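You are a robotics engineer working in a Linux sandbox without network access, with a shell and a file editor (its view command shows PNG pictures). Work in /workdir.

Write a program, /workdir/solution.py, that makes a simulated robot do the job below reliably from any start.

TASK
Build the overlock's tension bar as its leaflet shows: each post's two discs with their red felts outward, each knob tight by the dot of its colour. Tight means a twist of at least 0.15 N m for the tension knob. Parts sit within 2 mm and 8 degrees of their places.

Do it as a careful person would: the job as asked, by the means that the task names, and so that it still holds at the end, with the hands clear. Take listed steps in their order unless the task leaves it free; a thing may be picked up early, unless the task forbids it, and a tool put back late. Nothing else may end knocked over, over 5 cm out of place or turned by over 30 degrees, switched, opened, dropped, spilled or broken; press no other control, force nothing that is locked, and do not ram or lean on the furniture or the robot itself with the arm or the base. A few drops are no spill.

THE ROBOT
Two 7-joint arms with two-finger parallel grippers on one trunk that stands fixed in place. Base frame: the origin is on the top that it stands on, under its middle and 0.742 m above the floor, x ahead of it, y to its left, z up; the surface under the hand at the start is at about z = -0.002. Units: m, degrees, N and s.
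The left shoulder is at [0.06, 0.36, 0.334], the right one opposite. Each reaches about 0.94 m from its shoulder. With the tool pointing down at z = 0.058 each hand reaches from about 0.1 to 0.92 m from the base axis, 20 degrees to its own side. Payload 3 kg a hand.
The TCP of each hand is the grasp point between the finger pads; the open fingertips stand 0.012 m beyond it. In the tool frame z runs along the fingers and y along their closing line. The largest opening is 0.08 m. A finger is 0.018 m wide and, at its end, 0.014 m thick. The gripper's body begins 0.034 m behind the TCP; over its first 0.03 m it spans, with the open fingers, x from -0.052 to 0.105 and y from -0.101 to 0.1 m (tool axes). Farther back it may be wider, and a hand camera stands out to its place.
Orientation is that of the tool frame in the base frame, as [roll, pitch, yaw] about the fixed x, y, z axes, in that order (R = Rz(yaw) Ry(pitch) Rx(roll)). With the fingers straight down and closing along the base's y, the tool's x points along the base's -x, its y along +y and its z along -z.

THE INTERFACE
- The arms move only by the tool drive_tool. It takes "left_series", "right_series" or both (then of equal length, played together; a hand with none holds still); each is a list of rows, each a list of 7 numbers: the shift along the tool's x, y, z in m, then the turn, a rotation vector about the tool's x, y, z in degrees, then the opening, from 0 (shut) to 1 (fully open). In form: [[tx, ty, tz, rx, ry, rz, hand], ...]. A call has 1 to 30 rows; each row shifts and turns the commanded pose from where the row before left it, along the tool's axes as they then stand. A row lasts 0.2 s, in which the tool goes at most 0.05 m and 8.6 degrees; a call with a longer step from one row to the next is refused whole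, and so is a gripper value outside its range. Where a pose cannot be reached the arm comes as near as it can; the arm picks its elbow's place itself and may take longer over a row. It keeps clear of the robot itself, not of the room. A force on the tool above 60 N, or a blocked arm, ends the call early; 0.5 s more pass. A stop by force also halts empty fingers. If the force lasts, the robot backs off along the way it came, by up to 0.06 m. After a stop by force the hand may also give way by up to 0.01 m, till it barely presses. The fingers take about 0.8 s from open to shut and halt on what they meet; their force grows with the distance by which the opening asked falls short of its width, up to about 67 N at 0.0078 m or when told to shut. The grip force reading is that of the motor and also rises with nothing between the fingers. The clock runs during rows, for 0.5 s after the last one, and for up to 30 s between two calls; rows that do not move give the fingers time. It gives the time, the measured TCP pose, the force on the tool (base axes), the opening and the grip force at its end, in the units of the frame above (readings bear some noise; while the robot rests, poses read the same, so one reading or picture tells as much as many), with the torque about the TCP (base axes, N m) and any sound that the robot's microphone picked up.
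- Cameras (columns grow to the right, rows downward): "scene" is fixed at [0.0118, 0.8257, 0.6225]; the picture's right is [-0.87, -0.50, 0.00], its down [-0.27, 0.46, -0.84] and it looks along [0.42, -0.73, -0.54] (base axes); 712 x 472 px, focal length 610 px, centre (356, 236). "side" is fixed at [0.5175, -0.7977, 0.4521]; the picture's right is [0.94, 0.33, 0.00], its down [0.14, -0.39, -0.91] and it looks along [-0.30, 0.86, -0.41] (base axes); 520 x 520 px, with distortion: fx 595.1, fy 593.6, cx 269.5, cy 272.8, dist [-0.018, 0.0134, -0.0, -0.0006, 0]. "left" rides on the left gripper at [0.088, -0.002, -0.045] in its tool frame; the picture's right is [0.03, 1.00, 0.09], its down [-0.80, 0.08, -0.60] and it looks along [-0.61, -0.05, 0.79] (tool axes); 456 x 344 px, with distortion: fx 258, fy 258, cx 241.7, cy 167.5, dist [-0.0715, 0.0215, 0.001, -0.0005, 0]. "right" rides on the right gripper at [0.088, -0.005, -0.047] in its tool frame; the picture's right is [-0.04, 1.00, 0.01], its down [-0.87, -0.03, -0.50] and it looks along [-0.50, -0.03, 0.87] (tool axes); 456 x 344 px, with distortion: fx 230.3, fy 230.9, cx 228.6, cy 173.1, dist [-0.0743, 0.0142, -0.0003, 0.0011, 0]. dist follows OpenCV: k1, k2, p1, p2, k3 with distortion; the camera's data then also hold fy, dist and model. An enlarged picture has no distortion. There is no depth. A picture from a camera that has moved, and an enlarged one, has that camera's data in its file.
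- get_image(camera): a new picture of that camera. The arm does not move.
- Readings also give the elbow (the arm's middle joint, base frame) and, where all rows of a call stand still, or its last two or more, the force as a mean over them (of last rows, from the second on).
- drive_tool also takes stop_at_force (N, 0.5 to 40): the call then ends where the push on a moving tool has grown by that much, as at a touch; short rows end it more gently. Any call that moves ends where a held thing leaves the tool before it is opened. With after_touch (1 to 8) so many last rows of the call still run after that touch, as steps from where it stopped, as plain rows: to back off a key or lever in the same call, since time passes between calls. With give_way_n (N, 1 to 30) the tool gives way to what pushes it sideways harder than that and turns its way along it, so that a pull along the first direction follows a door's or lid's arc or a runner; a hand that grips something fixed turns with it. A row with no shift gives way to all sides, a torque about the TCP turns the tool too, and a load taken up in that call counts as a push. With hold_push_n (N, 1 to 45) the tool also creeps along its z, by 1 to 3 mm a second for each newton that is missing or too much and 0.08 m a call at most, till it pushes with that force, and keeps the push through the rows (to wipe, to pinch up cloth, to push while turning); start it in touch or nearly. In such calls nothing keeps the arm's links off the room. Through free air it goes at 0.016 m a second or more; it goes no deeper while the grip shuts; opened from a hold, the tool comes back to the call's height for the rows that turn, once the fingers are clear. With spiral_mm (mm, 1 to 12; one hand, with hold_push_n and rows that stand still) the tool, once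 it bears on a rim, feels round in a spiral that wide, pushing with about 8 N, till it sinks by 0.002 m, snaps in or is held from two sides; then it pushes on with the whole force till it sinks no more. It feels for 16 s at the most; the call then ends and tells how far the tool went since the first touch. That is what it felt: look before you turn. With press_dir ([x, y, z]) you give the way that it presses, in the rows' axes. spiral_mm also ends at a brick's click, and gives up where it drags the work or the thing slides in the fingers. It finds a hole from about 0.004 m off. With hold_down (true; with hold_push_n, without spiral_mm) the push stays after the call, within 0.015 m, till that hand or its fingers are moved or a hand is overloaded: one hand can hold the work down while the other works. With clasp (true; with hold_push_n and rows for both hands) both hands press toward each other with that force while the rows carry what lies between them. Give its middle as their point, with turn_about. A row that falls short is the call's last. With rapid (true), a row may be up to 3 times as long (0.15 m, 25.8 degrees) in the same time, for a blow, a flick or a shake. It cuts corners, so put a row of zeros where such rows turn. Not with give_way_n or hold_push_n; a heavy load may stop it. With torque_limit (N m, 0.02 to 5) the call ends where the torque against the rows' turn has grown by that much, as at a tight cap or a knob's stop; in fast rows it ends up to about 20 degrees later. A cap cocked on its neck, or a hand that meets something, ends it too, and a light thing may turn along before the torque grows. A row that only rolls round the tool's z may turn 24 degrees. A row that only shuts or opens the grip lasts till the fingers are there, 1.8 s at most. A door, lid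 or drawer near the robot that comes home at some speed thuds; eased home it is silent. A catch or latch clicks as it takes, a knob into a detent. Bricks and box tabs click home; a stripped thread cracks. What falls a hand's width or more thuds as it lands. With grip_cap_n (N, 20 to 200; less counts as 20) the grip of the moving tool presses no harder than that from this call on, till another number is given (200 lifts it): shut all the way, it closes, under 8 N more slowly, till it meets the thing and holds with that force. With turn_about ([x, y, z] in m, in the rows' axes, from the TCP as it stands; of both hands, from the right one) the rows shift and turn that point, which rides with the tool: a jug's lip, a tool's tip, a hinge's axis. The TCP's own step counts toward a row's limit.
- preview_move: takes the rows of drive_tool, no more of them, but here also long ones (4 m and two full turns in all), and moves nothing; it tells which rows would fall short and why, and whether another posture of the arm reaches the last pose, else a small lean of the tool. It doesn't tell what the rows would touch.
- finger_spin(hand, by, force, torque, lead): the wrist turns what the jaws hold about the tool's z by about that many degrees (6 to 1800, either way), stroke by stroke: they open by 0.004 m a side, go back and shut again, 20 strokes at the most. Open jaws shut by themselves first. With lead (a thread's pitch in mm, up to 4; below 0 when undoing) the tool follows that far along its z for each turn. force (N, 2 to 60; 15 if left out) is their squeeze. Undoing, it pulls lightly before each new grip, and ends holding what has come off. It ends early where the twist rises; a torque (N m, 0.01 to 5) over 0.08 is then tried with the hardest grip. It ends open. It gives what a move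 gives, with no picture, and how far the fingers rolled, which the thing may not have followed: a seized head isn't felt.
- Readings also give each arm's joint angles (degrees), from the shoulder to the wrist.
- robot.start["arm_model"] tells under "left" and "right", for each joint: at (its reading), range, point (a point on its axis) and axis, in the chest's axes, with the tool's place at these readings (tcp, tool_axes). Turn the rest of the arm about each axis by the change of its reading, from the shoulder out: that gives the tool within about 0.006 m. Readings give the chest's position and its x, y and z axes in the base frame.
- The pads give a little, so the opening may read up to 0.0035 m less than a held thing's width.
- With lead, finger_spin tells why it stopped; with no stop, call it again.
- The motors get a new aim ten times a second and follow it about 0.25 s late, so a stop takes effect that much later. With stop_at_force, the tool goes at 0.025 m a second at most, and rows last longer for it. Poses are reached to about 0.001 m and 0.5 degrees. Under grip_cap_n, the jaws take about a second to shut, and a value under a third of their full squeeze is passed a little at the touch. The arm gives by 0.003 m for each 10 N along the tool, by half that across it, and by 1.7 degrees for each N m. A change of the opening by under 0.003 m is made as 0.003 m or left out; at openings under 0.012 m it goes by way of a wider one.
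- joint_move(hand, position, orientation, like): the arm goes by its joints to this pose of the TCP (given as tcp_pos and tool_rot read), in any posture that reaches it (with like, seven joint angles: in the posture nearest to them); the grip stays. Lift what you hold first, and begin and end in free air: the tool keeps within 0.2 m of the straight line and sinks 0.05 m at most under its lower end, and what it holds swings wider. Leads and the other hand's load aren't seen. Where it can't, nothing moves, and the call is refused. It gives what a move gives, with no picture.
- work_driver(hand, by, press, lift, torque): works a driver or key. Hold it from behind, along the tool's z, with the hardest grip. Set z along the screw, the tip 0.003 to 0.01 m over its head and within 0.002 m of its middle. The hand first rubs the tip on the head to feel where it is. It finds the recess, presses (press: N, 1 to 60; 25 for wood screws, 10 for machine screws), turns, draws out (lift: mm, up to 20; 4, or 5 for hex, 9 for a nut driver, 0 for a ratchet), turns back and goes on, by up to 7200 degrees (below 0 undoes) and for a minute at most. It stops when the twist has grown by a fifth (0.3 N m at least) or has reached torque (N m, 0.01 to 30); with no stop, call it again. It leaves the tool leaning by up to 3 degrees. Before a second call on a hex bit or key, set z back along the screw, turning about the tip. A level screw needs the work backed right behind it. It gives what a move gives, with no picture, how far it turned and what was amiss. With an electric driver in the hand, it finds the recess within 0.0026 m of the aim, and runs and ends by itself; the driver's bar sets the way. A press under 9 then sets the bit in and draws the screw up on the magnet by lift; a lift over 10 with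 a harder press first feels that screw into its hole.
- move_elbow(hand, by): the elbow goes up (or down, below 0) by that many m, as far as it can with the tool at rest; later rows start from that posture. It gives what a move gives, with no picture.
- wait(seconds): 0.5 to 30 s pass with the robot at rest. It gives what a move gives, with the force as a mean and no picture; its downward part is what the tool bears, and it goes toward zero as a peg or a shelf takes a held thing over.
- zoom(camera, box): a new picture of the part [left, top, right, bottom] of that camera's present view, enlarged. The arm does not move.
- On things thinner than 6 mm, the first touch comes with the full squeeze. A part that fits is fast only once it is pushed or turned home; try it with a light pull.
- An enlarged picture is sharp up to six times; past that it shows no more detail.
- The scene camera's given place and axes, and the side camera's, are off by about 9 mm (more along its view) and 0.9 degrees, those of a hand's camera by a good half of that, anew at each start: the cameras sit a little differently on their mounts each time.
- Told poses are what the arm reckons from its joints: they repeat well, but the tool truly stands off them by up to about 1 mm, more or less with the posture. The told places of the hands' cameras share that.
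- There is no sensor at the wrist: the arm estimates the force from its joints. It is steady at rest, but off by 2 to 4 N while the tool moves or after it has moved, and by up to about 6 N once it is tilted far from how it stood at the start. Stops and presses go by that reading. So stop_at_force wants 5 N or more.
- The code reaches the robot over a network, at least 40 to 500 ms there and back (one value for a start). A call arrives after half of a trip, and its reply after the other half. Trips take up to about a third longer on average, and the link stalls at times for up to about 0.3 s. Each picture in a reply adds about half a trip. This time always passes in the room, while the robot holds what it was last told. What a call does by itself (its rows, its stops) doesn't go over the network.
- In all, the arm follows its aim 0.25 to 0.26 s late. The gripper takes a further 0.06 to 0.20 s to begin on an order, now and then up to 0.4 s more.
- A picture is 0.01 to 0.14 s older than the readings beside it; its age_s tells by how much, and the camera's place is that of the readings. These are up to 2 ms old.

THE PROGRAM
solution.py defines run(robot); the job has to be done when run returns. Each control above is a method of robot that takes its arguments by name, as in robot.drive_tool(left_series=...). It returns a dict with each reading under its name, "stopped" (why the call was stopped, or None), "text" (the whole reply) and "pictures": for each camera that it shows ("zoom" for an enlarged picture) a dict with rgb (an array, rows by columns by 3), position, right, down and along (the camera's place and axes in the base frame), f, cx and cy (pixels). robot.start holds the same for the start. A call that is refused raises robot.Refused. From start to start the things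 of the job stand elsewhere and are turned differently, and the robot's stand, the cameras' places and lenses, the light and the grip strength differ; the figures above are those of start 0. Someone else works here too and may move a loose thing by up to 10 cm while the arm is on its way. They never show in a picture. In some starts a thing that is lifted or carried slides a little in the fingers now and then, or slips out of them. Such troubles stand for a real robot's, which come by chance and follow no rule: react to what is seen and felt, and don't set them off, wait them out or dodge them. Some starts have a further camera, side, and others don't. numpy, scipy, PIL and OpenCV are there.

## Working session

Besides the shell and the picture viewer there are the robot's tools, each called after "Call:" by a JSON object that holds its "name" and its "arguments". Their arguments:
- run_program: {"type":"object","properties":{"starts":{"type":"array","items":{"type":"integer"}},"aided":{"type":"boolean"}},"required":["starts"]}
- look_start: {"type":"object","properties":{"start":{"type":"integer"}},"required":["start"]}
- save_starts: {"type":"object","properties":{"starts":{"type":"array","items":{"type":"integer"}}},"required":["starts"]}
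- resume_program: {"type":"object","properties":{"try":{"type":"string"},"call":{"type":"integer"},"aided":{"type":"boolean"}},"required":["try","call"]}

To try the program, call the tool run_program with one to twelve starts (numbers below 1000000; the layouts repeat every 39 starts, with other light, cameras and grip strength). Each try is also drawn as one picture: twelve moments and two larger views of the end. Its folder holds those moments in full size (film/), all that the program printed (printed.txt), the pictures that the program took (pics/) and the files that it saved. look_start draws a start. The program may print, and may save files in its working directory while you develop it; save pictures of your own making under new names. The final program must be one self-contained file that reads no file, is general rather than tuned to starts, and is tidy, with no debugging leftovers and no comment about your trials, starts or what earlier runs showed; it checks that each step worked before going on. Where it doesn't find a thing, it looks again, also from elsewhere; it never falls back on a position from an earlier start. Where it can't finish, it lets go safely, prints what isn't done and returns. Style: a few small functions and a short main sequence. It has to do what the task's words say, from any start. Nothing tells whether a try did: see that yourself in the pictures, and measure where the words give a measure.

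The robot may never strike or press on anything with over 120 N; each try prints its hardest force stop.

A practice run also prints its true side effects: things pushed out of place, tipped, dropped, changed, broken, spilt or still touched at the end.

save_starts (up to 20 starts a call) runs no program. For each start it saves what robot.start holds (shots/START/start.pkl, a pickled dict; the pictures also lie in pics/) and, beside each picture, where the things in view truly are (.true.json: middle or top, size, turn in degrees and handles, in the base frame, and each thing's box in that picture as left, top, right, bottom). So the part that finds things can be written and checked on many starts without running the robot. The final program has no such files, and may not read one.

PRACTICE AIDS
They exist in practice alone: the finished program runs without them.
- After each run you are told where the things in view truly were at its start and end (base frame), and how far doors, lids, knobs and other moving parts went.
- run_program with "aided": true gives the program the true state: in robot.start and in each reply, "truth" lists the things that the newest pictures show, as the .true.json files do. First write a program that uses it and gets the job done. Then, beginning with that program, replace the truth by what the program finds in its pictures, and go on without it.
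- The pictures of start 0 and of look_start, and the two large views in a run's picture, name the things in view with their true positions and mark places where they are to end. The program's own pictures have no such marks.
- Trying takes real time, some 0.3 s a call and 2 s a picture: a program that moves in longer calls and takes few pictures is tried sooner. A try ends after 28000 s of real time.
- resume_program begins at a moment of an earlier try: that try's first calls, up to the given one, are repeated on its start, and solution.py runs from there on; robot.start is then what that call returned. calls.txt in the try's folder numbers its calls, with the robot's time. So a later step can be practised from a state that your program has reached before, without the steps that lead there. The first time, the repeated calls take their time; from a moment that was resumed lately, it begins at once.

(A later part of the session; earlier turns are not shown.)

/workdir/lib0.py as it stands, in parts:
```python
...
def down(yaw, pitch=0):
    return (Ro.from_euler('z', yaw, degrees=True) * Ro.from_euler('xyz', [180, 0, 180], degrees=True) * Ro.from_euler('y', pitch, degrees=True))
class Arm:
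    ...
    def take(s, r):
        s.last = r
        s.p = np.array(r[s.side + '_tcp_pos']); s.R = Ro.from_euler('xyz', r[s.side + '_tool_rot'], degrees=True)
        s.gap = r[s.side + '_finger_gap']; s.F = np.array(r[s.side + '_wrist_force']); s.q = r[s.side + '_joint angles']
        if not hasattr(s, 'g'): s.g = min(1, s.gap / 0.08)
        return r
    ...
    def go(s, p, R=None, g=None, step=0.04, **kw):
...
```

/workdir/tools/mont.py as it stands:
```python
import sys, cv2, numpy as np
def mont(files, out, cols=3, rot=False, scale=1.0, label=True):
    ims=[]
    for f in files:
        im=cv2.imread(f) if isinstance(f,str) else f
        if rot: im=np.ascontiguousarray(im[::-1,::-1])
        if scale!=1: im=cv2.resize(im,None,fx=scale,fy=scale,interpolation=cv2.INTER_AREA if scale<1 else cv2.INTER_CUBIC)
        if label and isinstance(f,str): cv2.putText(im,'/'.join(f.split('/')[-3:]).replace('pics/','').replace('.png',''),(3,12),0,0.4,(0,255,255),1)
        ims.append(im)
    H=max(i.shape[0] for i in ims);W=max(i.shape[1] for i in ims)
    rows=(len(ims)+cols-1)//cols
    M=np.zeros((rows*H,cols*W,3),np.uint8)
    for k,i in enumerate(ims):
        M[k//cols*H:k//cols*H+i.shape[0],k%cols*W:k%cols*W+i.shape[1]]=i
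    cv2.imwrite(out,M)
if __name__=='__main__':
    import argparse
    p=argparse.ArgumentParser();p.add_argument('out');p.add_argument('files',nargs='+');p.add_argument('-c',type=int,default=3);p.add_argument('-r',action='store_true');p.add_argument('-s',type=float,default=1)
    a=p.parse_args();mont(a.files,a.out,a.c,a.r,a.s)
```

Call:
{"name": "run_program", "arguments": {"starts": [0], "aided": true}}

```text
start 0: the program ran to its end; ended at 22 s after 27 calls; force stops 0; side effects: none; picture: runs/004_start0/film.png
truly, at the start (base frame, m): tension bar middle [0.214, 0.026, 0.028], turned 81.0 degrees; tension disc middle [0.351, -0.134, 0.017], turned -83.0 degrees; tension disc middle [0.439, -0.117, 0.017], turned 107.0 degrees; needle spring middle [0.391, 0.36, 0.014], turned -153.0 degrees; tension disc middle [0.449, -0.168, 0.017], turned -70.0 degrees; tension disc middle [0.361, -0.185, 0.017], turned 99.0 degrees; needle spring middle [0.234, 0.327, 0.014], turned 43.0 degrees; tension disc middle [0.371, -0.237, 0.017], turned -80.0 degrees; tension disc middle [0.46, -0.219, 0.017], turned -91.0 degrees; looper spring middle [0.227, 0.255, 0.014], turned -56.0 degrees; tension disc middle [0.469, -0.27, 0.017], turned 97.0 degrees; tension disc middle [0.381, -0.287, 0.017], turned -86.0 degrees; looper spring middle [0.455, -0.312, 0.006], turned 19.0 degrees; tension knob middle [0.34, 0.347, 0.015], turned -105.0 degrees; tension knob middle [0.356, 0.299, 0.015], turned 167.0 degrees; tension knob middle [0.282, 0.378, 0.015], turned 3.0 degrees
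truly, at the end (base frame, m): tension bar middle [0.214, 0.026, 0.028], turned 81.0 degrees; tension disc middle [0.351, -0.134, 0.017], turned -83.0 degrees; tension disc middle [0.439, -0.117, 0.017], turned 107.0 degrees; needle spring middle [0.391, 0.36, 0.014], turned -153.0 degrees; tension disc middle [0.449, -0.168, 0.017], turned -70.0 degrees; tension disc middle [0.361, -0.185, 0.017], turned 99.0 degrees; needle spring middle [0.234, 0.327, 0.014], turned 43.0 degrees; tension disc middle [0.371, -0.237, 0.017], turned -80.0 degrees; tension disc middle [0.46, -0.219, 0.017], turned -91.0 degrees; looper spring middle [0.227, 0.255, 0.014], turned -56.0 degrees; tension disc middle [0.469, -0.27, 0.017], turned 97.0 degrees; tension disc middle [0.381, -0.287, 0.017], turned -86.0 degrees; looper spring middle [0.455, -0.312, 0.006], turned 19.0 degrees; tension knob middle [0.34, 0.347, 0.015], turned -105.0 degrees; tension knob middle [0.356, 0.299, 0.015], turned 167.0 degrees; tension knob middle [0.282, 0.378, 0.015], turned 3.0 degrees
: "row 1 (row 1: the arm would meet the robot's body; short by 0.087 m and 23.0 degrees; another posture of the arm reaches the last pose)", 'truth': [{'name': 'tension bar', 'centre': [0.214, 0.026, 0.028], 'size': [0.256, 0.078, 0.06], 'yaw': 81.0, 'tilt': 0, 'foot_top_z': [-0.002, 0.058]}, {'name': 'tension disc', 'centre': [0.351, -0.134, 0.017], 'size': [0.027, 0.027, 0.004], 'yaw': -83.0, 'tilt': 0, 'foot_top_z': [0.015, 0.019]}, {'name': 'tension disc', 'centre': [0.439, -0.117, 0.017], 'size': [0.027, 0.027, 0.004], 'yaw': 107.0, 'tilt': 180, 'foot_top_z': [0.015, 0.019]}, {'name': 'needle spring', 'centre': [0.391, 0.36, 0.014], 'size': [0.018, 0.018, 0.016], 'yaw': -153.0, 'tilt': 0, 'foot_top_z': [0.006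, 0.022]}, {'name': 'tension disc', 'centre': [0.449, -0.168, 0.017], 'size': [0.027, 0.027, 0.004], 'yaw': -70.0, 'tilt': 0, 'foot_top_z': [0.015, 0.019]}, {'name': 'tension disc', 'centre': [0.361, -0.185, 0.017], 'size': [0.027, 0.027, 0.004], 'yaw': 99.0, 'tilt': 180, 'foot_top_z': [0.015, 0.019]}, {'name': 'needle spring', 'centre': [0.234, 0.327, 0.014], 'size': [0.018, 0.018, 0.016], 'yaw': 43.0, 'tilt': 0, 'foot_top_z': [0.006, 0.022]}, {'name': 'tension disc', 'centre': [0.371, -0.237, 0.017], 'size': [0.027, 0.027, 0.004], 'yaw': -80.0, 'tilt': 0, 'foot_top_z': [0.015, 0.019]}, {'name': 'tension disc', 'centre': [0.46, -0.219, 0.017], 'size': [0.027, 0.027, 0.004], 'yaw': -91.0, 'tilt': 180, 'foot_top_z': [0.015, 0.019]}, {'name': 'looper spring', 'centre': [0.227, 0.255, 0.014], 'size': [0.018, 0.018, 0.016], 'yaw': -56.0, 'tilt': 0, 'foot_top_z': [0.006, 0.022]}, {'name': 'tension disc', 'centre': [0.469, -0.27, 0.017], 'size': [0.027, 0.027, 0.004], 'yaw': 97.0, 'tilt': 0, 'foot_top_z': [0.015, 0.019]}, {'name': 'tension disc', 'centre': [0.381, -0.287, 0.017], 'size': [0.027, 0.027, 0.004], 'yaw': -86.0, 'tilt': 180, 'foot_top_z': [0.015, 0.019]}, {'name': 'looper spring', 'centre': [0.455, -0.312, 0.006], 'size': [0.018, 0.018, 0.016], 'yaw': 19.0, 'tilt': 0, 'foot_top_z': [-0.002, 0.014]}, {'name': 'tension knob', 'centre': [0.34, 0.347, 0.015], 'size': [0.027, 0.026, 0.019], 'yaw': -105.0, 'tilt': 0, 'foot_top_z': [0.006, 0.024]}, {'name': 'tension knob', 'centre': [0.356, 0.299, 0.015], 'size': [0.027, 0.026, 0.019], 'yaw': 167.0, 'tilt': 0, 'foot_top_z': [0.006, 0.024]}, {'name': 'tension knob', 'centre': [0.282, 0.378, 0.015], 'size': [0.027, 0.026, 0.019], 'yaw': 3.0, 'tilt': 0, 'foot_top_z': [0.006, 0.024]}], 'pictures': {}}
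```

```bash
cd /workdir; R=runs/004_start0; ls $R $R/pics | tr '\n' ' '; cut -c1-330 $R/printed.txt; python3 tools/mont.py tmp/a.png $(ls $R/pics/*.png | grep -v 000_) -c 4 -s 0.85
```

```text
runs/004_start0: calls.txt film film.png log.pkl pics printed.txt solution.py  runs/004_start0/pics: 000_left.json 000_left.png 000_right.json 000_right.png 000_scene.json 000_scene.png 000_side.json 000_side.png 002_left.json 002_left.png 004_right.json 004_right.png 007_right.json 007_right.png 009_right.json 009_right.png 010_zoom.json 010_zoom.png 013_right.json 013_right.png 015_zoom.json 015_zoom.png 017_right.json 017_right.png 018_zoom.json 018_zoom.png 021_right.json 021_right.png 022_zoom.json 022_zoom.png 023_zoom.json 023_zoom.png 025_right.json 025_right.png 026_zoom.json 026_zoom.png 027_zoom.json 027_zoom.png left t 1.6 real 0.9 to [0.35 0.35 0.3 ] err [-0.6 -0.4 -0.4] [-0.3578 -0.0997 -0.091 ] F [ 0.3  0.8 -1.7] gap 0.08 [-10.5, -28.4, 11.5, 148.8, 4.5, 84.1, -2.9] None []
t: 1.6
left_tcp_pos: [0.3494, 0.3496, 0.2996]
left_tool_rot: [179.6, -24.9, -179.9]
left_wrist_force: [0.3, 0.8, -1.7]
left_wrist_torque: [-0.03, 0.05, -0.08]
left_finger_gap: 0.08
left_gripper_force: 0.0
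left_joint angles: [-10.5, -28.4, 11.5, 148.8, 4.5, 84.1, -2.9]
left_elbow: [-0.0151, 0.33, 0.651]
right_tcp_pos: [0.6052, -0.0041, 0.299]
right_tool_rot: [180.0, -0.1, -180.0]
right_wrist_force: [0.0, -0.1, 0.0]
right_wrist_torque: [0.0, 0.0, 0.0]
right_finger_gap: 0.08
right_gripper_force: 0.1
right_joint angles: [30.2, 19.5, 3.3, 97.2, -1.2, 63.5, 33.9]
right_elbow: [0.2161, -0.2639, 0.604]
left joints allow a turn about the tool's z of: [270.0, -180.0]
chest position: [0.0001, 0.0003, 0.334]
chest axes: [[1.0, 0.0, 0.0], [0.0, 1.0, 0.0], [0.0, 0.0, 1.0]]
pic 0.3943135738372803 ['stopped', 'text', 'taken', 'truth', 'pictures'] taken
right t 4.3 real 1.3 to [ 0.35 -0.2   0.3 ] err [ 0.  -0.3 -0.1] [-0.242  -0.3002  0.0902] F [ 1.8 -0.3  1.1] gap 0.08 [23.6, -21.8, -0.4, 144.1, 9.7, 80.7, 19.9] None []
pic 0.5197951793670654 ['stopped', 'text', 'taken', 'truth', 'pictures'] taken
right t 7.2 real 1.3 to [0.3  0.   0.25] err [-0.6 -1.1  0.3] [ 0.4     0.4    -0.0014] F [1.  0.2 2.6] gap 0.08 [34.5, -4.2, 14.4, 134.6, 21.1, 68.5, 37.5] None []
pic 0.5107822418212891 ['stopped', 'text', 'taken', 'truth', 'pictures'] taken
right t 9.6 real 1.1 to [0.26 0.   0.12] err [ 0.1  0.4 -1. ] [-0.3003 -0.1995 -0.2005] F [0.2 0.6 1.3] gap 0.08 [38.6, 2.7, 21.9, 154.4, -2.5, 22.8, 62.6] None []
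pic 0.4156832695007324 ['stopped', 'text', 'taken', 'truth', 'pictures'] taken
zoom 242.5297269674361 118.03433573838686 60.67331763552534 2.77 times; it has an f, cx and cy of its own {'position': array([ 0.1712, -0.0055,  0.1662]), 'right': array([ 0.0406,  0.9991, -0.0066]), 'down': array([ 0.8669, -0.0319,  0.4975]), 'along': array([ 0.497 , -0.0259, -0.8674]), 'f': 637.8, 'cx': 188.1, 'cy': 330.0, 'ag
right t 10.9 real 0.5 to [0.26 0.   0.12] err [0.2 0.3 0.2] [-0.1008  0.2997  0.3003] F [-0.7  1.1  0.8] gap 0.08 [38.6, 2.6, 21.9, 154.1, -1.7, 23.6, 62.3] None []
right t 12.0 real 0.6 to [0.21 0.   0.08] err [-0.6 -0.2  0.3] [ 0.2 -0.  -0. ] F [-0.9  1.7 -0.3] gap 0.0277 [43.3, 8.1, 21.5, 157.3, -11.5, 15.6, 75.6] None []
pic 0.39239001274108887 ['stopped', 'text', 'taken', 'truth', 'pictures'] taken
zoom 250.8274773016362 252.616684494561 51.67950074595309 3.22 times; it has an f, cx and cy of its own {'position': array([ 0.121 , -0.0058,  0.1279]), 'right': array([ 0.0429,  0.9989, -0.0146]), 'down': array([ 0.8686, -0.0301,  0.4946]), 'along': array([ 0.4937, -0.0339, -0.869 ]), 'f': 742.0, 'cx': 153.8, 'cy': -89.7, 'age_
refused 370.94369455734403 is not a number from 0 to 344
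right t 15.7 real 1.7 to [0.21 0.   0.08] err [ 0.2  0.4 -0.2] [ 0.101   0.1995 -0.6002] F [-0.5  2.6  0.9] gap 0.0277 [27.7, 9.8, 35.0, 156.7, -20.9, 16.4, -8.0] None []
pic 0.41858839988708496 ['stopped', 'text', 'taken', 'truth', 'pictures'] taken
zoom 250.32336350801324 252.02919805786394 51.91105254155882 3.21 times; it has an f, cx and cy of its own {'position': array([ 0.2161, -0.0882,  0.1277]), 'right': array([-0.9991,  0.0384, -0.0127]), 'down': array([0.0271, 0.8685, 0.4949]), 'along': array([ 0.03  ,  0.4942, -0.8688]), 'f': 739.5, 'cx': 155.7, 'cy': -86.8, 'age_
right t 19.4 real 1.6 to [ 0.361 -0.185  0.08 ] err [-1.9 -1.4 -0.4] [ 0.  -0.   0.5] F [-1.4  1.5  0.5] gap 0.0277 [12.9, 3.0, 16.2, 165.2, -4.0, 11.9, 33.5] None []
pic 0.5694129467010498 ['stopped', 'text', 'taken', 'truth', 'pictures'] taken
zoom 248.62543461358266 211.8083410420758 24.596537046820643 6.97 times; it has an f, cx and cy of its own {'position': array([ 0.2704, -0.1912,  0.1275]), 'right': array([ 0.0519,  0.9985, -0.0122]), 'down': array([ 0.8674, -0.039 ,  0.496 ]), 'along': array([ 0.4947, -0.0364, -0.8683]), 'f': 1604.3, 'cx': 87.2, 'cy': -97.4, 'a
zoom 167.3414494773472 226.79589814278015 23.45115141114223 7.14 times; it has an f, cx and cy of its own {'position': array([ 0.2704, -0.1912,  0.1275]), 'right': array([ 0.0518,  0.9985, -0.0122]), 'down': array([ 0.8674, -0.0389,  0.496 ]), 'along': array([ 0.4948, -0.0363, -0.8683]), 'f': 1644.4, 'cx': 672.8, 'cy': -215.2, '
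right t 21.1 real 0.6 to [ 0.361 -0.185  0.04 ] err [0.7 0.3 0.3] [ 0.   0.  -0.1] F [-0.9 -0.4  1. ] gap 0.0397 [18.4, 13.0, 6.8, 162.5, -19.0, 4.9, 43.9] None []
pic 0.32795047760009766 ['stopped', 'text', 'taken', 'truth', 'pictures'] taken
zoom 250.79334864456405 263.06739616558247 32.87026962375079 5.06 times; it has an f, cx and cy of its own {'position': array([ 0.2729, -0.1904,  0.088 ]), 'right': array([ 0.0435,  0.999 , -0.0118]), 'down': array([ 0.8676, -0.0319,  0.4961]), 'along': array([ 0.4953, -0.0318, -0.8681]), 'f': 1166.3, 'cx': 112.8, 'cy': -290.2, 
zoom 143.25907593125842 279.0083088314225 30.92787104783305 5.12 times; it has an f, cx and cy of its own {'position': array([ 0.2728, -0.1904,  0.088 ]), 'right': array([ 0.0435,  0.999 , -0.0118]), 'down': array([ 0.8677, -0.0319,  0.496 ]), 'along': array([ 0.4952, -0.0318, -0.8682]), 'f': 1180.1, 'cx': 683.3, 'cy': -387.9, '
right hand would fall short: row 1 (row 1: the arm would meet the robot's body; short by 0.086 m and 0.0 degrees; no clear posture reaches the last pose from here)
{'stopped': None, 'text': "right hand would fall short: row 1 (row 1: the arm would meet the robot's body; short by 0.087 m and 23.0 degrees; another posture of the arm reaches the last pose)", 'right hand would fall short': "row 1 (row 1: the arm would meet the robot's body; short by 0.087 m and 23.0 degrees; another posture of
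```

View /workdir/tmp/a.png

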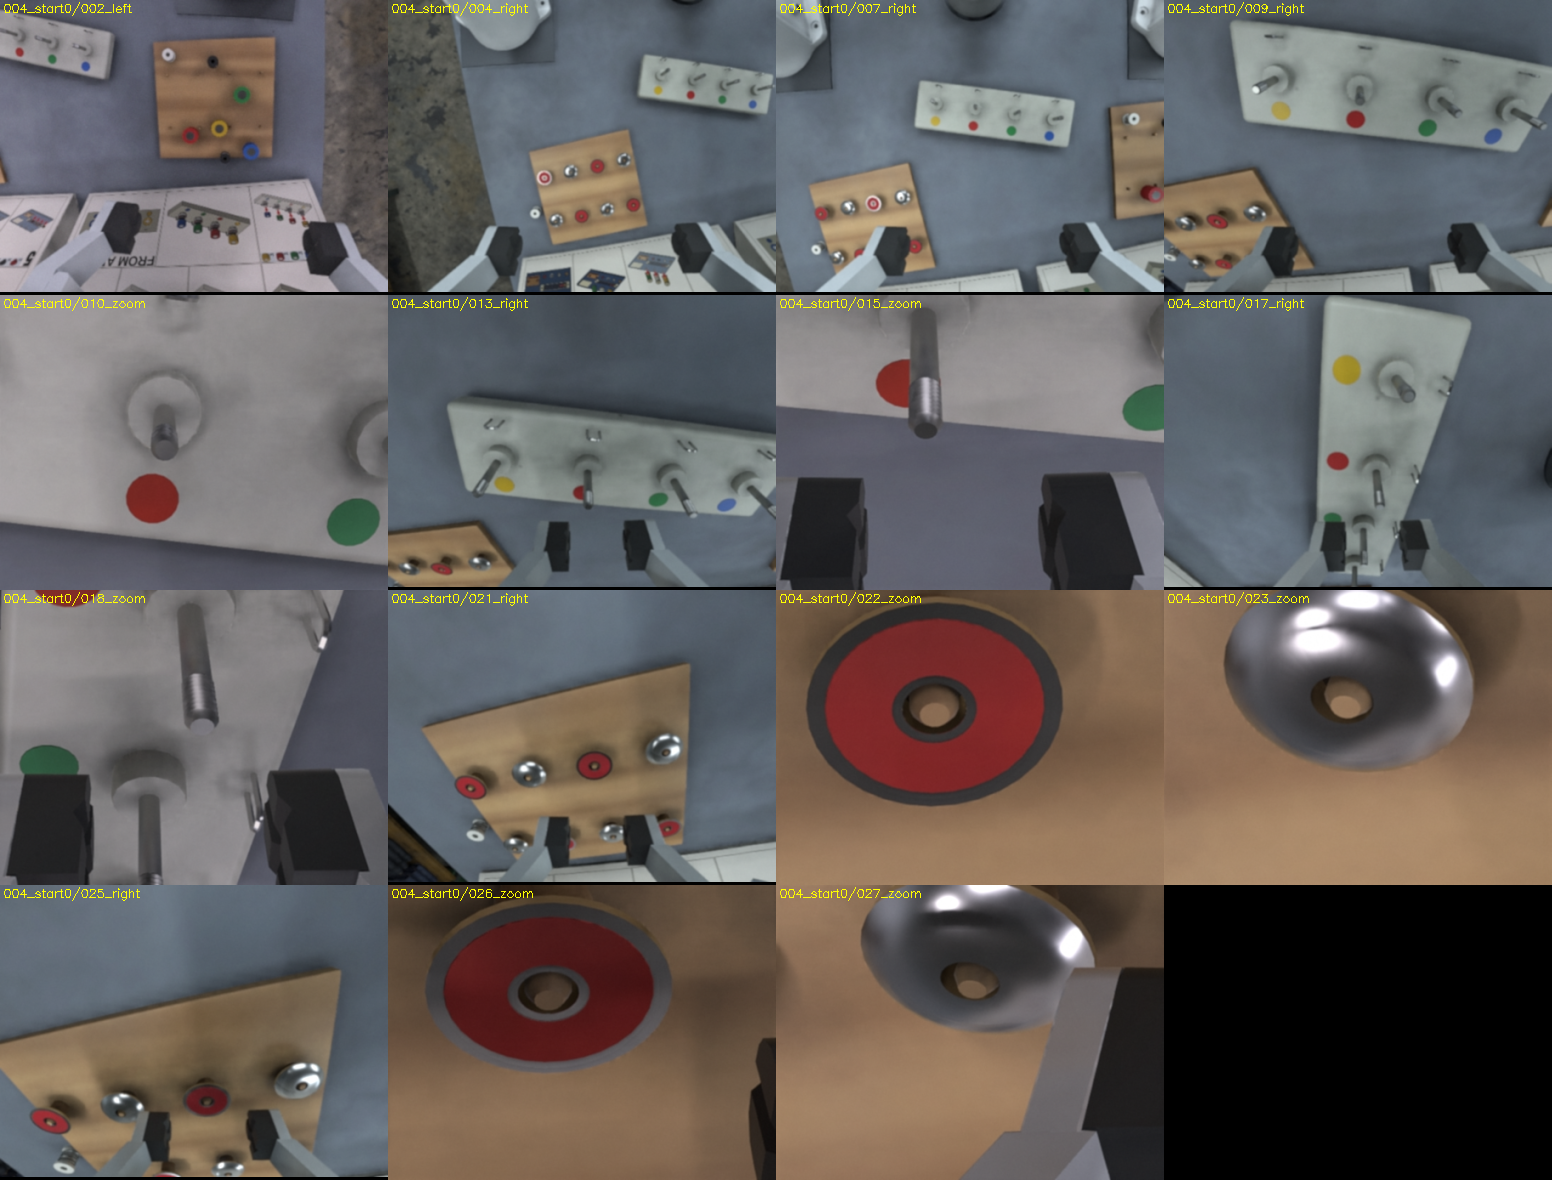

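```bash
cd /workdir; python3 -c "import cv2,scipy,numpy,sys;print(cv2.__version__,scipy.__version__,numpy.__version__,sys.version)"; python3 -c "import matplotlib" ; cat lib0.py > solution.py; cat >> solution.py <<'EOF'
def run(robot):
    L, R = Arm(robot,'left'), Arm(robot,'right')
    log=[]
    def zoom(cam,X,size):
        c=robot.start['pictures'][cam]
        d=np.array(X)-c['position']; z=d@c['along']; u=c['cx']+c['f']*(d@c['right'])/z; v=c['cy']+c['f']*(d@c['down'])/z; h=size/z*c['f']/2
        H,W=c['rgb'].shape[:2]
        r=robot.zoom(camera=cam,box=[max(0,u-h),max(0,v-h),min(W,u+h),min(H,v+h)]); log.append((L.last,r))
    def pic(a):
        r=robot.get_image(camera=a.side); log.append((robot.wait(seconds=0.5),r))
    L.go([0.35,0.35,0.3],down(0,0))
    R.go([0.40,-0.3,0.3],down(0,0))
    L.go([0.38,0.15,0.12],down(0,0))
    R.go([0.38,-0.12,0.2],down(90,-50))
    for y,g in ((0,1),(-90,1),(-90,0.35),(-90,0)):
        L.go([0.38,0.15,0.12],down(y,0),g=g); L.take(robot.wait(seconds=1)); pic(R)
        r=robot.zoom(camera='right',box=[114,86,342,258]); log.append((L.last,r))
    zoom('side',[0.38,0.15,0.2],0.35); zoom('side',[0,0,0.15],0.4)
    R.go([0.40,-0.3,0.3],down(0,0))
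    L.go([0.35,0.1,0.1],down(0,0),g=1)
    def st(r,tag): print(tag,r['t'],r['left_tcp_pos'],r['left_tool_rot'],r['left_wrist_force'],r['left_finger_gap'])
    for k in range(3): st(robot.wait(seconds=0.5),'wait')
    for d in [[0,0,0],[0,0,0],[.0003,0,0],[.0003,0,0],[.0003,0,0],[-.0003,0,0],[-.0003,0,0],[-.0003,0,0],[0,.0003,0],[0,.0003,0],[0,-.0003,0],[0,-.0003,0],[0,0,.005],[0,0,.005],[0,0,.005],[0,0,-.005],[0,0,-.005],[0,0,-.005],[.02,0,0],[-.02,0,0],[0,.02,0],[0,-.02,0],[0,0,.02],[0,0,-.02]]:
        st(robot.drive_tool(left_series=[d+[0,0,0,1]]),d); st(robot.wait(seconds=0.5),'   wait')
    t=time.time(); robot.preview_move(left_series=[[0.1,0.1,0,0,0,90,1],[0,0,.05,0,0,0,1]]); print('preview',time.time()-t)
    pickle.dump(log,open('log.pkl','wb'))
EOF
```

```text
4.12.0 1.16.1 2.3.5 3.13.15 (main, Aug  5 2026, 12:25:43) [GCC 15.3.0]Traceback (most recent call last):
  File "<string>", line 1, in <module>
    import matplotlib
ModuleNotFoundError: No module named 'matplotlib'
```

Call:
{"name": "run_program", "arguments": {"starts": [0], "aided": true}}

```text
start 0: the program ran to its end; ended at 89 s after 80 calls; force stops 0; side effects: none; picture: runs/005_start0/film.png
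truly, at the start (base frame, m): tension bar middle [0.214, 0.026, 0.028], turned 81.0 degrees; tension disc middle [0.351, -0.134, 0.017], turned -83.0 degrees; tension disc middle [0.439, -0.117, 0.017], turned 107.0 degrees; needle spring middle [0.391, 0.36, 0.014], turned -153.0 degrees; tension disc middle [0.449, -0.168, 0.017], turned -70.0 degrees; tension disc middle [0.361, -0.185, 0.017], turned 99.0 degrees; needle spring middle [0.234, 0.327, 0.014], turned 43.0 degrees; tension disc middle [0.371, -0.237, 0.017], turned -80.0 degrees; tension disc middle [0.46, -0.219, 0.017], turned -91.0 degrees; looper spring middle [0.227, 0.255, 0.014], turned -56.0 degrees; tension disc middle [0.469, -0.27, 0.017], turned 97.0 degrees; tension disc middle [0.381, -0.287, 0.017], turned -86.0 degrees; looper spring middle [0.455, -0.312, 0.006], turned 19.0 degrees; tension knob middle [0.34, 0.347, 0.015], turned -105.0 degrees; tension knob middle [0.356, 0.299, 0.015], turned 167.0 degrees; tension knob middle [0.282, 0.378, 0.015], turned 3.0 degrees
truly, at the end (base frame, m): tension bar middle [0.214, 0.026, 0.028], turned 81.0 degrees; tension disc middle [0.351, -0.134, 0.017], turned -83.0 degrees; tension disc middle [0.439, -0.117, 0.017], turned 107.0 degrees; needle spring middle [0.391, 0.36, 0.014], turned -153.0 degrees; tension disc middle [0.449, -0.168, 0.017], turned -70.0 degrees; tension disc middle [0.361, -0.185, 0.017], turned 99.0 degrees; needle spring middle [0.234, 0.327, 0.014], turned 43.0 degrees; tension disc middle [0.371, -0.237, 0.017], turned -80.0 degrees; tension disc middle [0.46, -0.219, 0.017], turned -91.0 degrees; looper spring middle [0.227, 0.255, 0.014], turned -56.0 degrees; tension disc middle [0.469, -0.27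, 0.017], turned 97.0 degrees; tension disc middle [0.381, -0.287, 0.017], turned -86.0 degrees; looper spring middle [0.455, -0.312, 0.006], turned 19.0 degrees; tension knob middle [0.34, 0.347, 0.015], turned -105.0 degrees; tension knob middle [0.356, 0.299, 0.015], turned 167.0 degrees; tension knob middle [0.282, 0.378, 0.015], turned 3.0 degrees
 -0.0003, 0] 61.4 [0.3503, 0.1001, 0.1001] [-179.8, -0.3, -179.7] [-0.8, 0.3, -0.9] 0.0798
   wait 62.5 [0.3503, 0.1001, 0.1001] [-179.8, -0.3, -179.7] [-0.7, 0.4, -0.8] 0.0798
[0, -0.0003, 0] 63.4 [0.3503, 0.1001, 0.1001] [-179.8, -0.3, -179.6] [-0.6, 0.2, -0.9] 0.0798
   wait 64.6 [0.3503, 0.1001, 0.1001] [-179.8, -0.3, -179.6] [-0.7, 0.2, -0.9] 0.0798
[0, 0, 0.005] 65.5 [0.3502, 0.0997, 0.0949] [-179.8, -0.3, -179.7] [-0.4, -0.5, -0.1] 0.0798
   wait 66.6 [0.3503, 0.1, 0.095] [-179.8, -0.3, -179.6] [-0.4, -0.5, -0.2] 0.0798
[0, 0, 0.005] 67.5 [0.3507, 0.0999, 0.0896] [-179.9, -0.3, -179.6] [-1.2, -0.2, 0.6] 0.0798
   wait 68.6 [0.3505, 0.0998, 0.0897] [-179.8, -0.3, -179.6] [-1.2, -0.3, 0.4] 0.0798
[0, 0, 0.005] 69.5 [0.3507, 0.0999, 0.0851] [-179.8, -0.3, -179.6] [-1.2, -1.0, 0.7] 0.0798
   wait 70.7 [0.3506, 0.0999, 0.085] [-179.8, -0.3, -179.6] [-1.1, -1.2, 0.6] 0.0798
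[0, 0, -0.005] 71.5 [0.3503, 0.0998, 0.09] [-179.8, -0.3, -179.6] [-0.5, -0.9, -2.0] 0.0798
   wait 72.7 [0.3503, 0.0998, 0.09] [-179.8, -0.3, -179.6] [-0.2, -0.7, -2.2] 0.0798
[0, 0, -0.005] 73.5 [0.3503, 0.0997, 0.095] [-179.8, -0.3, -179.6] [0.4, -1.2, -2.3] 0.0798
   wait 74.7 [0.3504, 0.0996, 0.095] [-179.8, -0.3, -179.7] [0.2, -1.2, -2.1] 0.0798
[0, 0, -0.005] 75.6 [0.3502, 0.1003, 0.1002] [-179.8, -0.3, -179.7] [0.3, -0.4, -1.9] 0.0798
   wait 76.8 [0.3503, 0.1001, 0.1003] [-179.8, -0.3, -179.6] [0.2, -0.2, -2.1] 0.0798
[0.02, 0, 0] 77.6 [0.3299, 0.1001, 0.1001] [-179.8, -0.2, -179.7] [0.5, -0.9, -2.5] 0.0798
   wait 78.8 [0.3302, 0.0998, 0.1] [-179.8, -0.3, -179.6] [0.3, -1.0, -2.3] 0.0798
[-0.02, 0, 0] 79.7 [0.351, 0.1004, 0.0999] [-179.9, -0.4, -179.7] [-2.2, -1.6, -0.1] 0.0798
   wait 80.8 [0.3508, 0.1002, 0.1] [-179.8, -0.3, -179.7] [-2.4, -1.7, -0.1] 0.0798
[0, 0.02, 0] 81.7 [0.35, 0.1197, 0.0997] [-179.7, -0.3, -179.7] [-0.4, -2.4, 0.1] 0.0798
   wait 82.8 [0.3499, 0.1196, 0.0998] [-179.8, -0.3, -179.7] [-0.4, -2.3, 0.2] 0.0798
[0, -0.02, 0] 83.7 [0.3508, 0.1, 0.0998] [-179.9, -0.3, -179.6] [-1.0, 0.4, -1.3] 0.0798
   wait 84.9 [0.3507, 0.1002, 0.0996] [-179.8, -0.3, -179.6] [-1.0, 0.4, -1.4] 0.0798
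[0, 0, 0.02] 85.7 [0.351, 0.0992, 0.0803] [-179.8, -0.3, -179.7] [-0.5, -0.7, 0.7] 0.0798
   wait 86.9 [0.351, 0.0996, 0.0802] [-179.8, -0.3, -179.7] [-0.6, -0.6, 0.8] 0.0798
[0, 0, -0.02] 87.8 [0.3498, 0.1, 0.0998] [-179.8, -0.3, -179.6] [-0.4, 0.2, -1.1] 0.0798
   wait 89.0 [0.3502, 0.0997, 0.1001] [-179.8, -0.3, -179.6] [-0.4, -0.1, -0.9] 0.0798
preview 0.36585116386413574
```

```bash
cd /workdir; R=$(ls -d runs/* | tail -1); cut -c1-200 $R/printed.txt | head -48; python3 tools/mont.py tmp/a.png $(ls $R/pics/*zoom.png | grep -v 000_) -c 3
```

```text
left t 1.8 real 0.9 to [0.35 0.35 0.3 ] err [-0.4  0.1 -0.4] [ 0.  0. -0.] F [ 0.6  0.3 -1.4] gap 0.08 [-8.1, -48.2, 10.0, 164.6, 8.3, 63.4, -5.1] None []
right t 4.4 real 1.3 to [ 0.4 -0.3  0.3] err [-0.5 -0.7  0. ] [-0.2001 -0.0998 -0.1002] F [-0.9  1.2  0.9] gap 0.08 [17.1, -35.1, -7.2, 156.9, -4.7, 58.0, 13.7] None []
left t 6.5 real 1.0 to [0.38 0.15 0.12] err [-0.7 -0.3  0.6] [-0.1999  0.1002 -0.0998] F [-0.6  0.6  0.2] gap 0.08 [-3.9, -2.1, 38.0, 159.4, 3.0, 22.5, 31.4] None []
right t 9.7 real 1.7 to [ 0.38 -0.12  0.2 ] err [ 0.8  0.6 -0.2] [-0.0354  0.198  -0.4518] F [0.  0.7 0.9] gap 0.08 [96.2, -48.2, -82.8, 168.2, 6.5, 6.9, -85.6] None []
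left t 10.6 real 0.4 to [0.38 0.15 0.12] err [ 0.5  0.4 -0.5] [ 0.   0.1 -0. ] F [-1.5 -0.4  0. ] gap 0.08 [-4.1, -1.7, 37.9, 159.4, 2.9, 22.0, 31.2] None []
left t 17.0 real 1.5 to [0.38 0.15 0.12] err [ 0.6  0.1 -0.5] [-0.1992 -0.3005  0.2995] F [-1.7 -1.  -0.2] gap 0.08 [0.4, -1.7, 33.4, 159.6, 3.0, 21.4, -59.3] None []
left t 21.6 real 0.7 to [0.38 0.15 0.12] err [ 0.7  0.  -0.5] [-0.0001  0.1     0.1   ] F [-2.  -0.6 -1. ] gap 0.0277 [0.3, -1.6, 33.5, 159.3, 2.0, 22.1, -58.3] None []
left t 26.3 real 0.7 to [0.38 0.15 0.12] err [-1.   0.1  0.5] [-0.0001  0.1     0.1   ] F [-1.4 -0.9 -1. ] gap 0.0 [0.4, -2.0, 33.5, 159.5, 2.7, 22.3, -58.7] None []
right t 33.4 real 1.6 to [ 0.4 -0.3  0.3] err [-1.4 -0.9 -0.2] [-0.0037  0.6     0.7   ] F [ 0.5  1.6 -0.7] gap 0.08 [15.8, -34.7, -5.8, 156.5, -3.7, 58.7, 13.6] None []
left t 36.6 real 1.5 to [0.35 0.1  0.1 ] err [ 0.4 -0.3  0.3] [ 0.201   0.2993 -0.4005] F [-1.5  0.7 -0.6] gap 0.0798 [7.3, 4.0, 33.1, 157.9, -5.7, 18.9, 46.2] None []
wait 37.8 [0.3503, 0.0997, 0.1003] [-179.8, -0.3, -179.6] [-1.4, 0.6, -0.6] 0.0798
wait 39.0 [0.3503, 0.0997, 0.1003] [-179.8, -0.3, -179.6] [-1.4, 0.5, -0.5] 0.0798
wait 40.1 [0.3503, 0.0997, 0.1003] [-179.8, -0.3, -179.6] [-1.5, 0.6, -0.5] 0.0798
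[0, 0, 0] 41.0 [0.3503, 0.0997, 0.1003] [-179.8, -0.3, -179.6] [-1.4, 0.7, -0.6] 0.0798
   wait 42.2 [0.3503, 0.0997, 0.1003] [-179.8, -0.3, -179.6] [-1.5, 0.6, -0.5] 0.0798
[0, 0, 0] 43.1 [0.3503, 0.0997, 0.1003] [-179.8, -0.3, -179.7] [-1.5, 0.6, -0.7] 0.0798
   wait 44.3 [0.3503, 0.0997, 0.1003] [-179.8, -0.3, -179.6] [-1.4, 0.6, -0.7] 0.0798
[0.0003, 0, 0] 45.1 [0.3503, 0.0997, 0.1003] [-179.8, -0.3, -179.6] [-1.5, 0.6, -0.5] 0.0798
   wait 46.4 [0.3503, 0.0997, 0.1003] [-179.8, -0.3, -179.6] [-1.5, 0.6, -0.7] 0.0798
[0.0003, 0, 0] 47.3 [0.3503, 0.0997, 0.1003] [-179.8, -0.3, -179.6] [-1.5, 0.7, -0.6] 0.0798
   wait 48.5 [0.3503, 0.0997, 0.1003] [-179.8, -0.3, -179.6] [-1.4, 0.6, -0.5] 0.0798
[0.0003, 0, 0] 49.3 [0.3493, 0.0992, 0.1004] [-179.8, -0.3, -179.7] [-1.2, 0.7, -0.7] 0.0798
   wait 50.5 [0.3494, 0.0993, 0.1004] [-179.8, -0.3, -179.7] [-1.0, 0.7, -0.8] 0.0798
[-0.0003, 0, 0] 51.3 [0.3494, 0.0993, 0.1004] [-179.8, -0.3, -179.6] [-1.0, 0.6, -0.8] 0.0798
   wait 52.5 [0.3493, 0.0993, 0.1004] [-179.8, -0.3, -179.6] [-0.9, 0.4, -0.8] 0.0798
[-0.0003, 0, 0] 53.4 [0.3504, 0.1001, 0.1002] [-179.8, -0.3, -179.6] [-0.7, 0.3, -0.9] 0.0798
   wait 54.5 [0.3503, 0.1001, 0.1002] [-179.8, -0.3, -179.6] [-0.7, 0.2, -0.8] 0.0798
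[-0.0003, 0, 0] 55.4 [0.3503, 0.1001, 0.1001] [-179.8, -0.3, -179.6] [-0.7, 0.3, -0.9] 0.0798
   wait 56.5 [0.3503, 0.1001, 0.1001] [-179.8, -0.3, -179.6] [-0.7, 0.1, -0.8] 0.0798
[0, 0.0003, 0] 57.4 [0.3503, 0.1001, 0.1001] [-179.8, -0.3, -179.6] [-0.6, 0.1, -0.8] 0.0798
   wait 58.5 [0.3503, 0.1001, 0.1001] [-179.8, -0.3, -179.6] [-0.7, 0.3, -0.8] 0.0798
[0, 0.0003, 0] 59.4 [0.3503, 0.1001, 0.1001] [-179.8, -0.3, -179.6] [-0.6, 0.3, -0.8] 0.0798
   wait 60.5 [0.3503, 0.1001, 0.1001] [-179.8, -0.3, -179.6] [-0.8, 0.1, -0.8] 0.0798
[0, -0.0003, 0] 61.4 [0.3503, 0.1001, 0.1001] [-179.8, -0.3, -179.7] [-0.8, 0.3, -0.9] 0.0798
   wait 62.5 [0.3503, 0.1001, 0.1001] [-179.8, -0.3, -179.7] [-0.7, 0.4, -0.8] 0.0798
[0, -0.0003, 0] 63.4 [0.3503, 0.1001, 0.1001] [-179.8, -0.3, -179.6] [-0.6, 0.2, -0.9] 0.0798
   wait 64.6 [0.3503, 0.1001, 0.1001] [-179.8, -0.3, -179.6] [-0.7, 0.2, -0.9] 0.0798
[0, 0, 0.005] 65.5 [0.3502, 0.0997, 0.0949] [-179.8, -0.3, -179.7] [-0.4, -0.5, -0.1] 0.0798
   wait 66.6 [0.3503, 0.1, 0.095] [-179.8, -0.3, -179.6] [-0.4, -0.5, -0.2] 0.0798
[0, 0, 0.005] 67.5 [0.3507, 0.0999, 0.0896] [-179.9, -0.3, -179.6] [-1.2, -0.2, 0.6] 0.0798
   wait 68.6 [0.3505, 0.0998, 0.0897] [-179.8, -0.3, -179.6] [-1.2, -0.3, 0.4] 0.0798
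[0, 0, 0.005] 69.5 [0.3507, 0.0999, 0.0851] [-179.8, -0.3, -179.6] [-1.2, -1.0, 0.7] 0.0798
   wait 70.7 [0.3506, 0.0999, 0.085] [-179.8, -0.3, -179.6] [-1.1, -1.2, 0.6] 0.0798
[0, 0, -0.005] 71.5 [0.3503, 0.0998, 0.09] [-179.8, -0.3, -179.6] [-0.5, -0.9, -2.0] 0.0798
   wait 72.7 [0.3503, 0.0998, 0.09] [-179.8, -0.3, -179.6] [-0.2, -0.7, -2.2] 0.0798
[0, 0, -0.005] 73.5 [0.3503, 0.0997, 0.095] [-179.8, -0.3, -179.6] [0.4, -1.2, -2.3] 0.0798
   wait 74.7 [0.3504, 0.0996, 0.095] [-179.8, -0.3, -179.7] [0.2, -1.2, -2.1] 0.0798
[0, 0, -0.005] 75.6 [0.3502, 0.1003, 0.1002] [-179.8, -0.3, -179.7] [0.3, -0.4, -1.9] 0.0798
```

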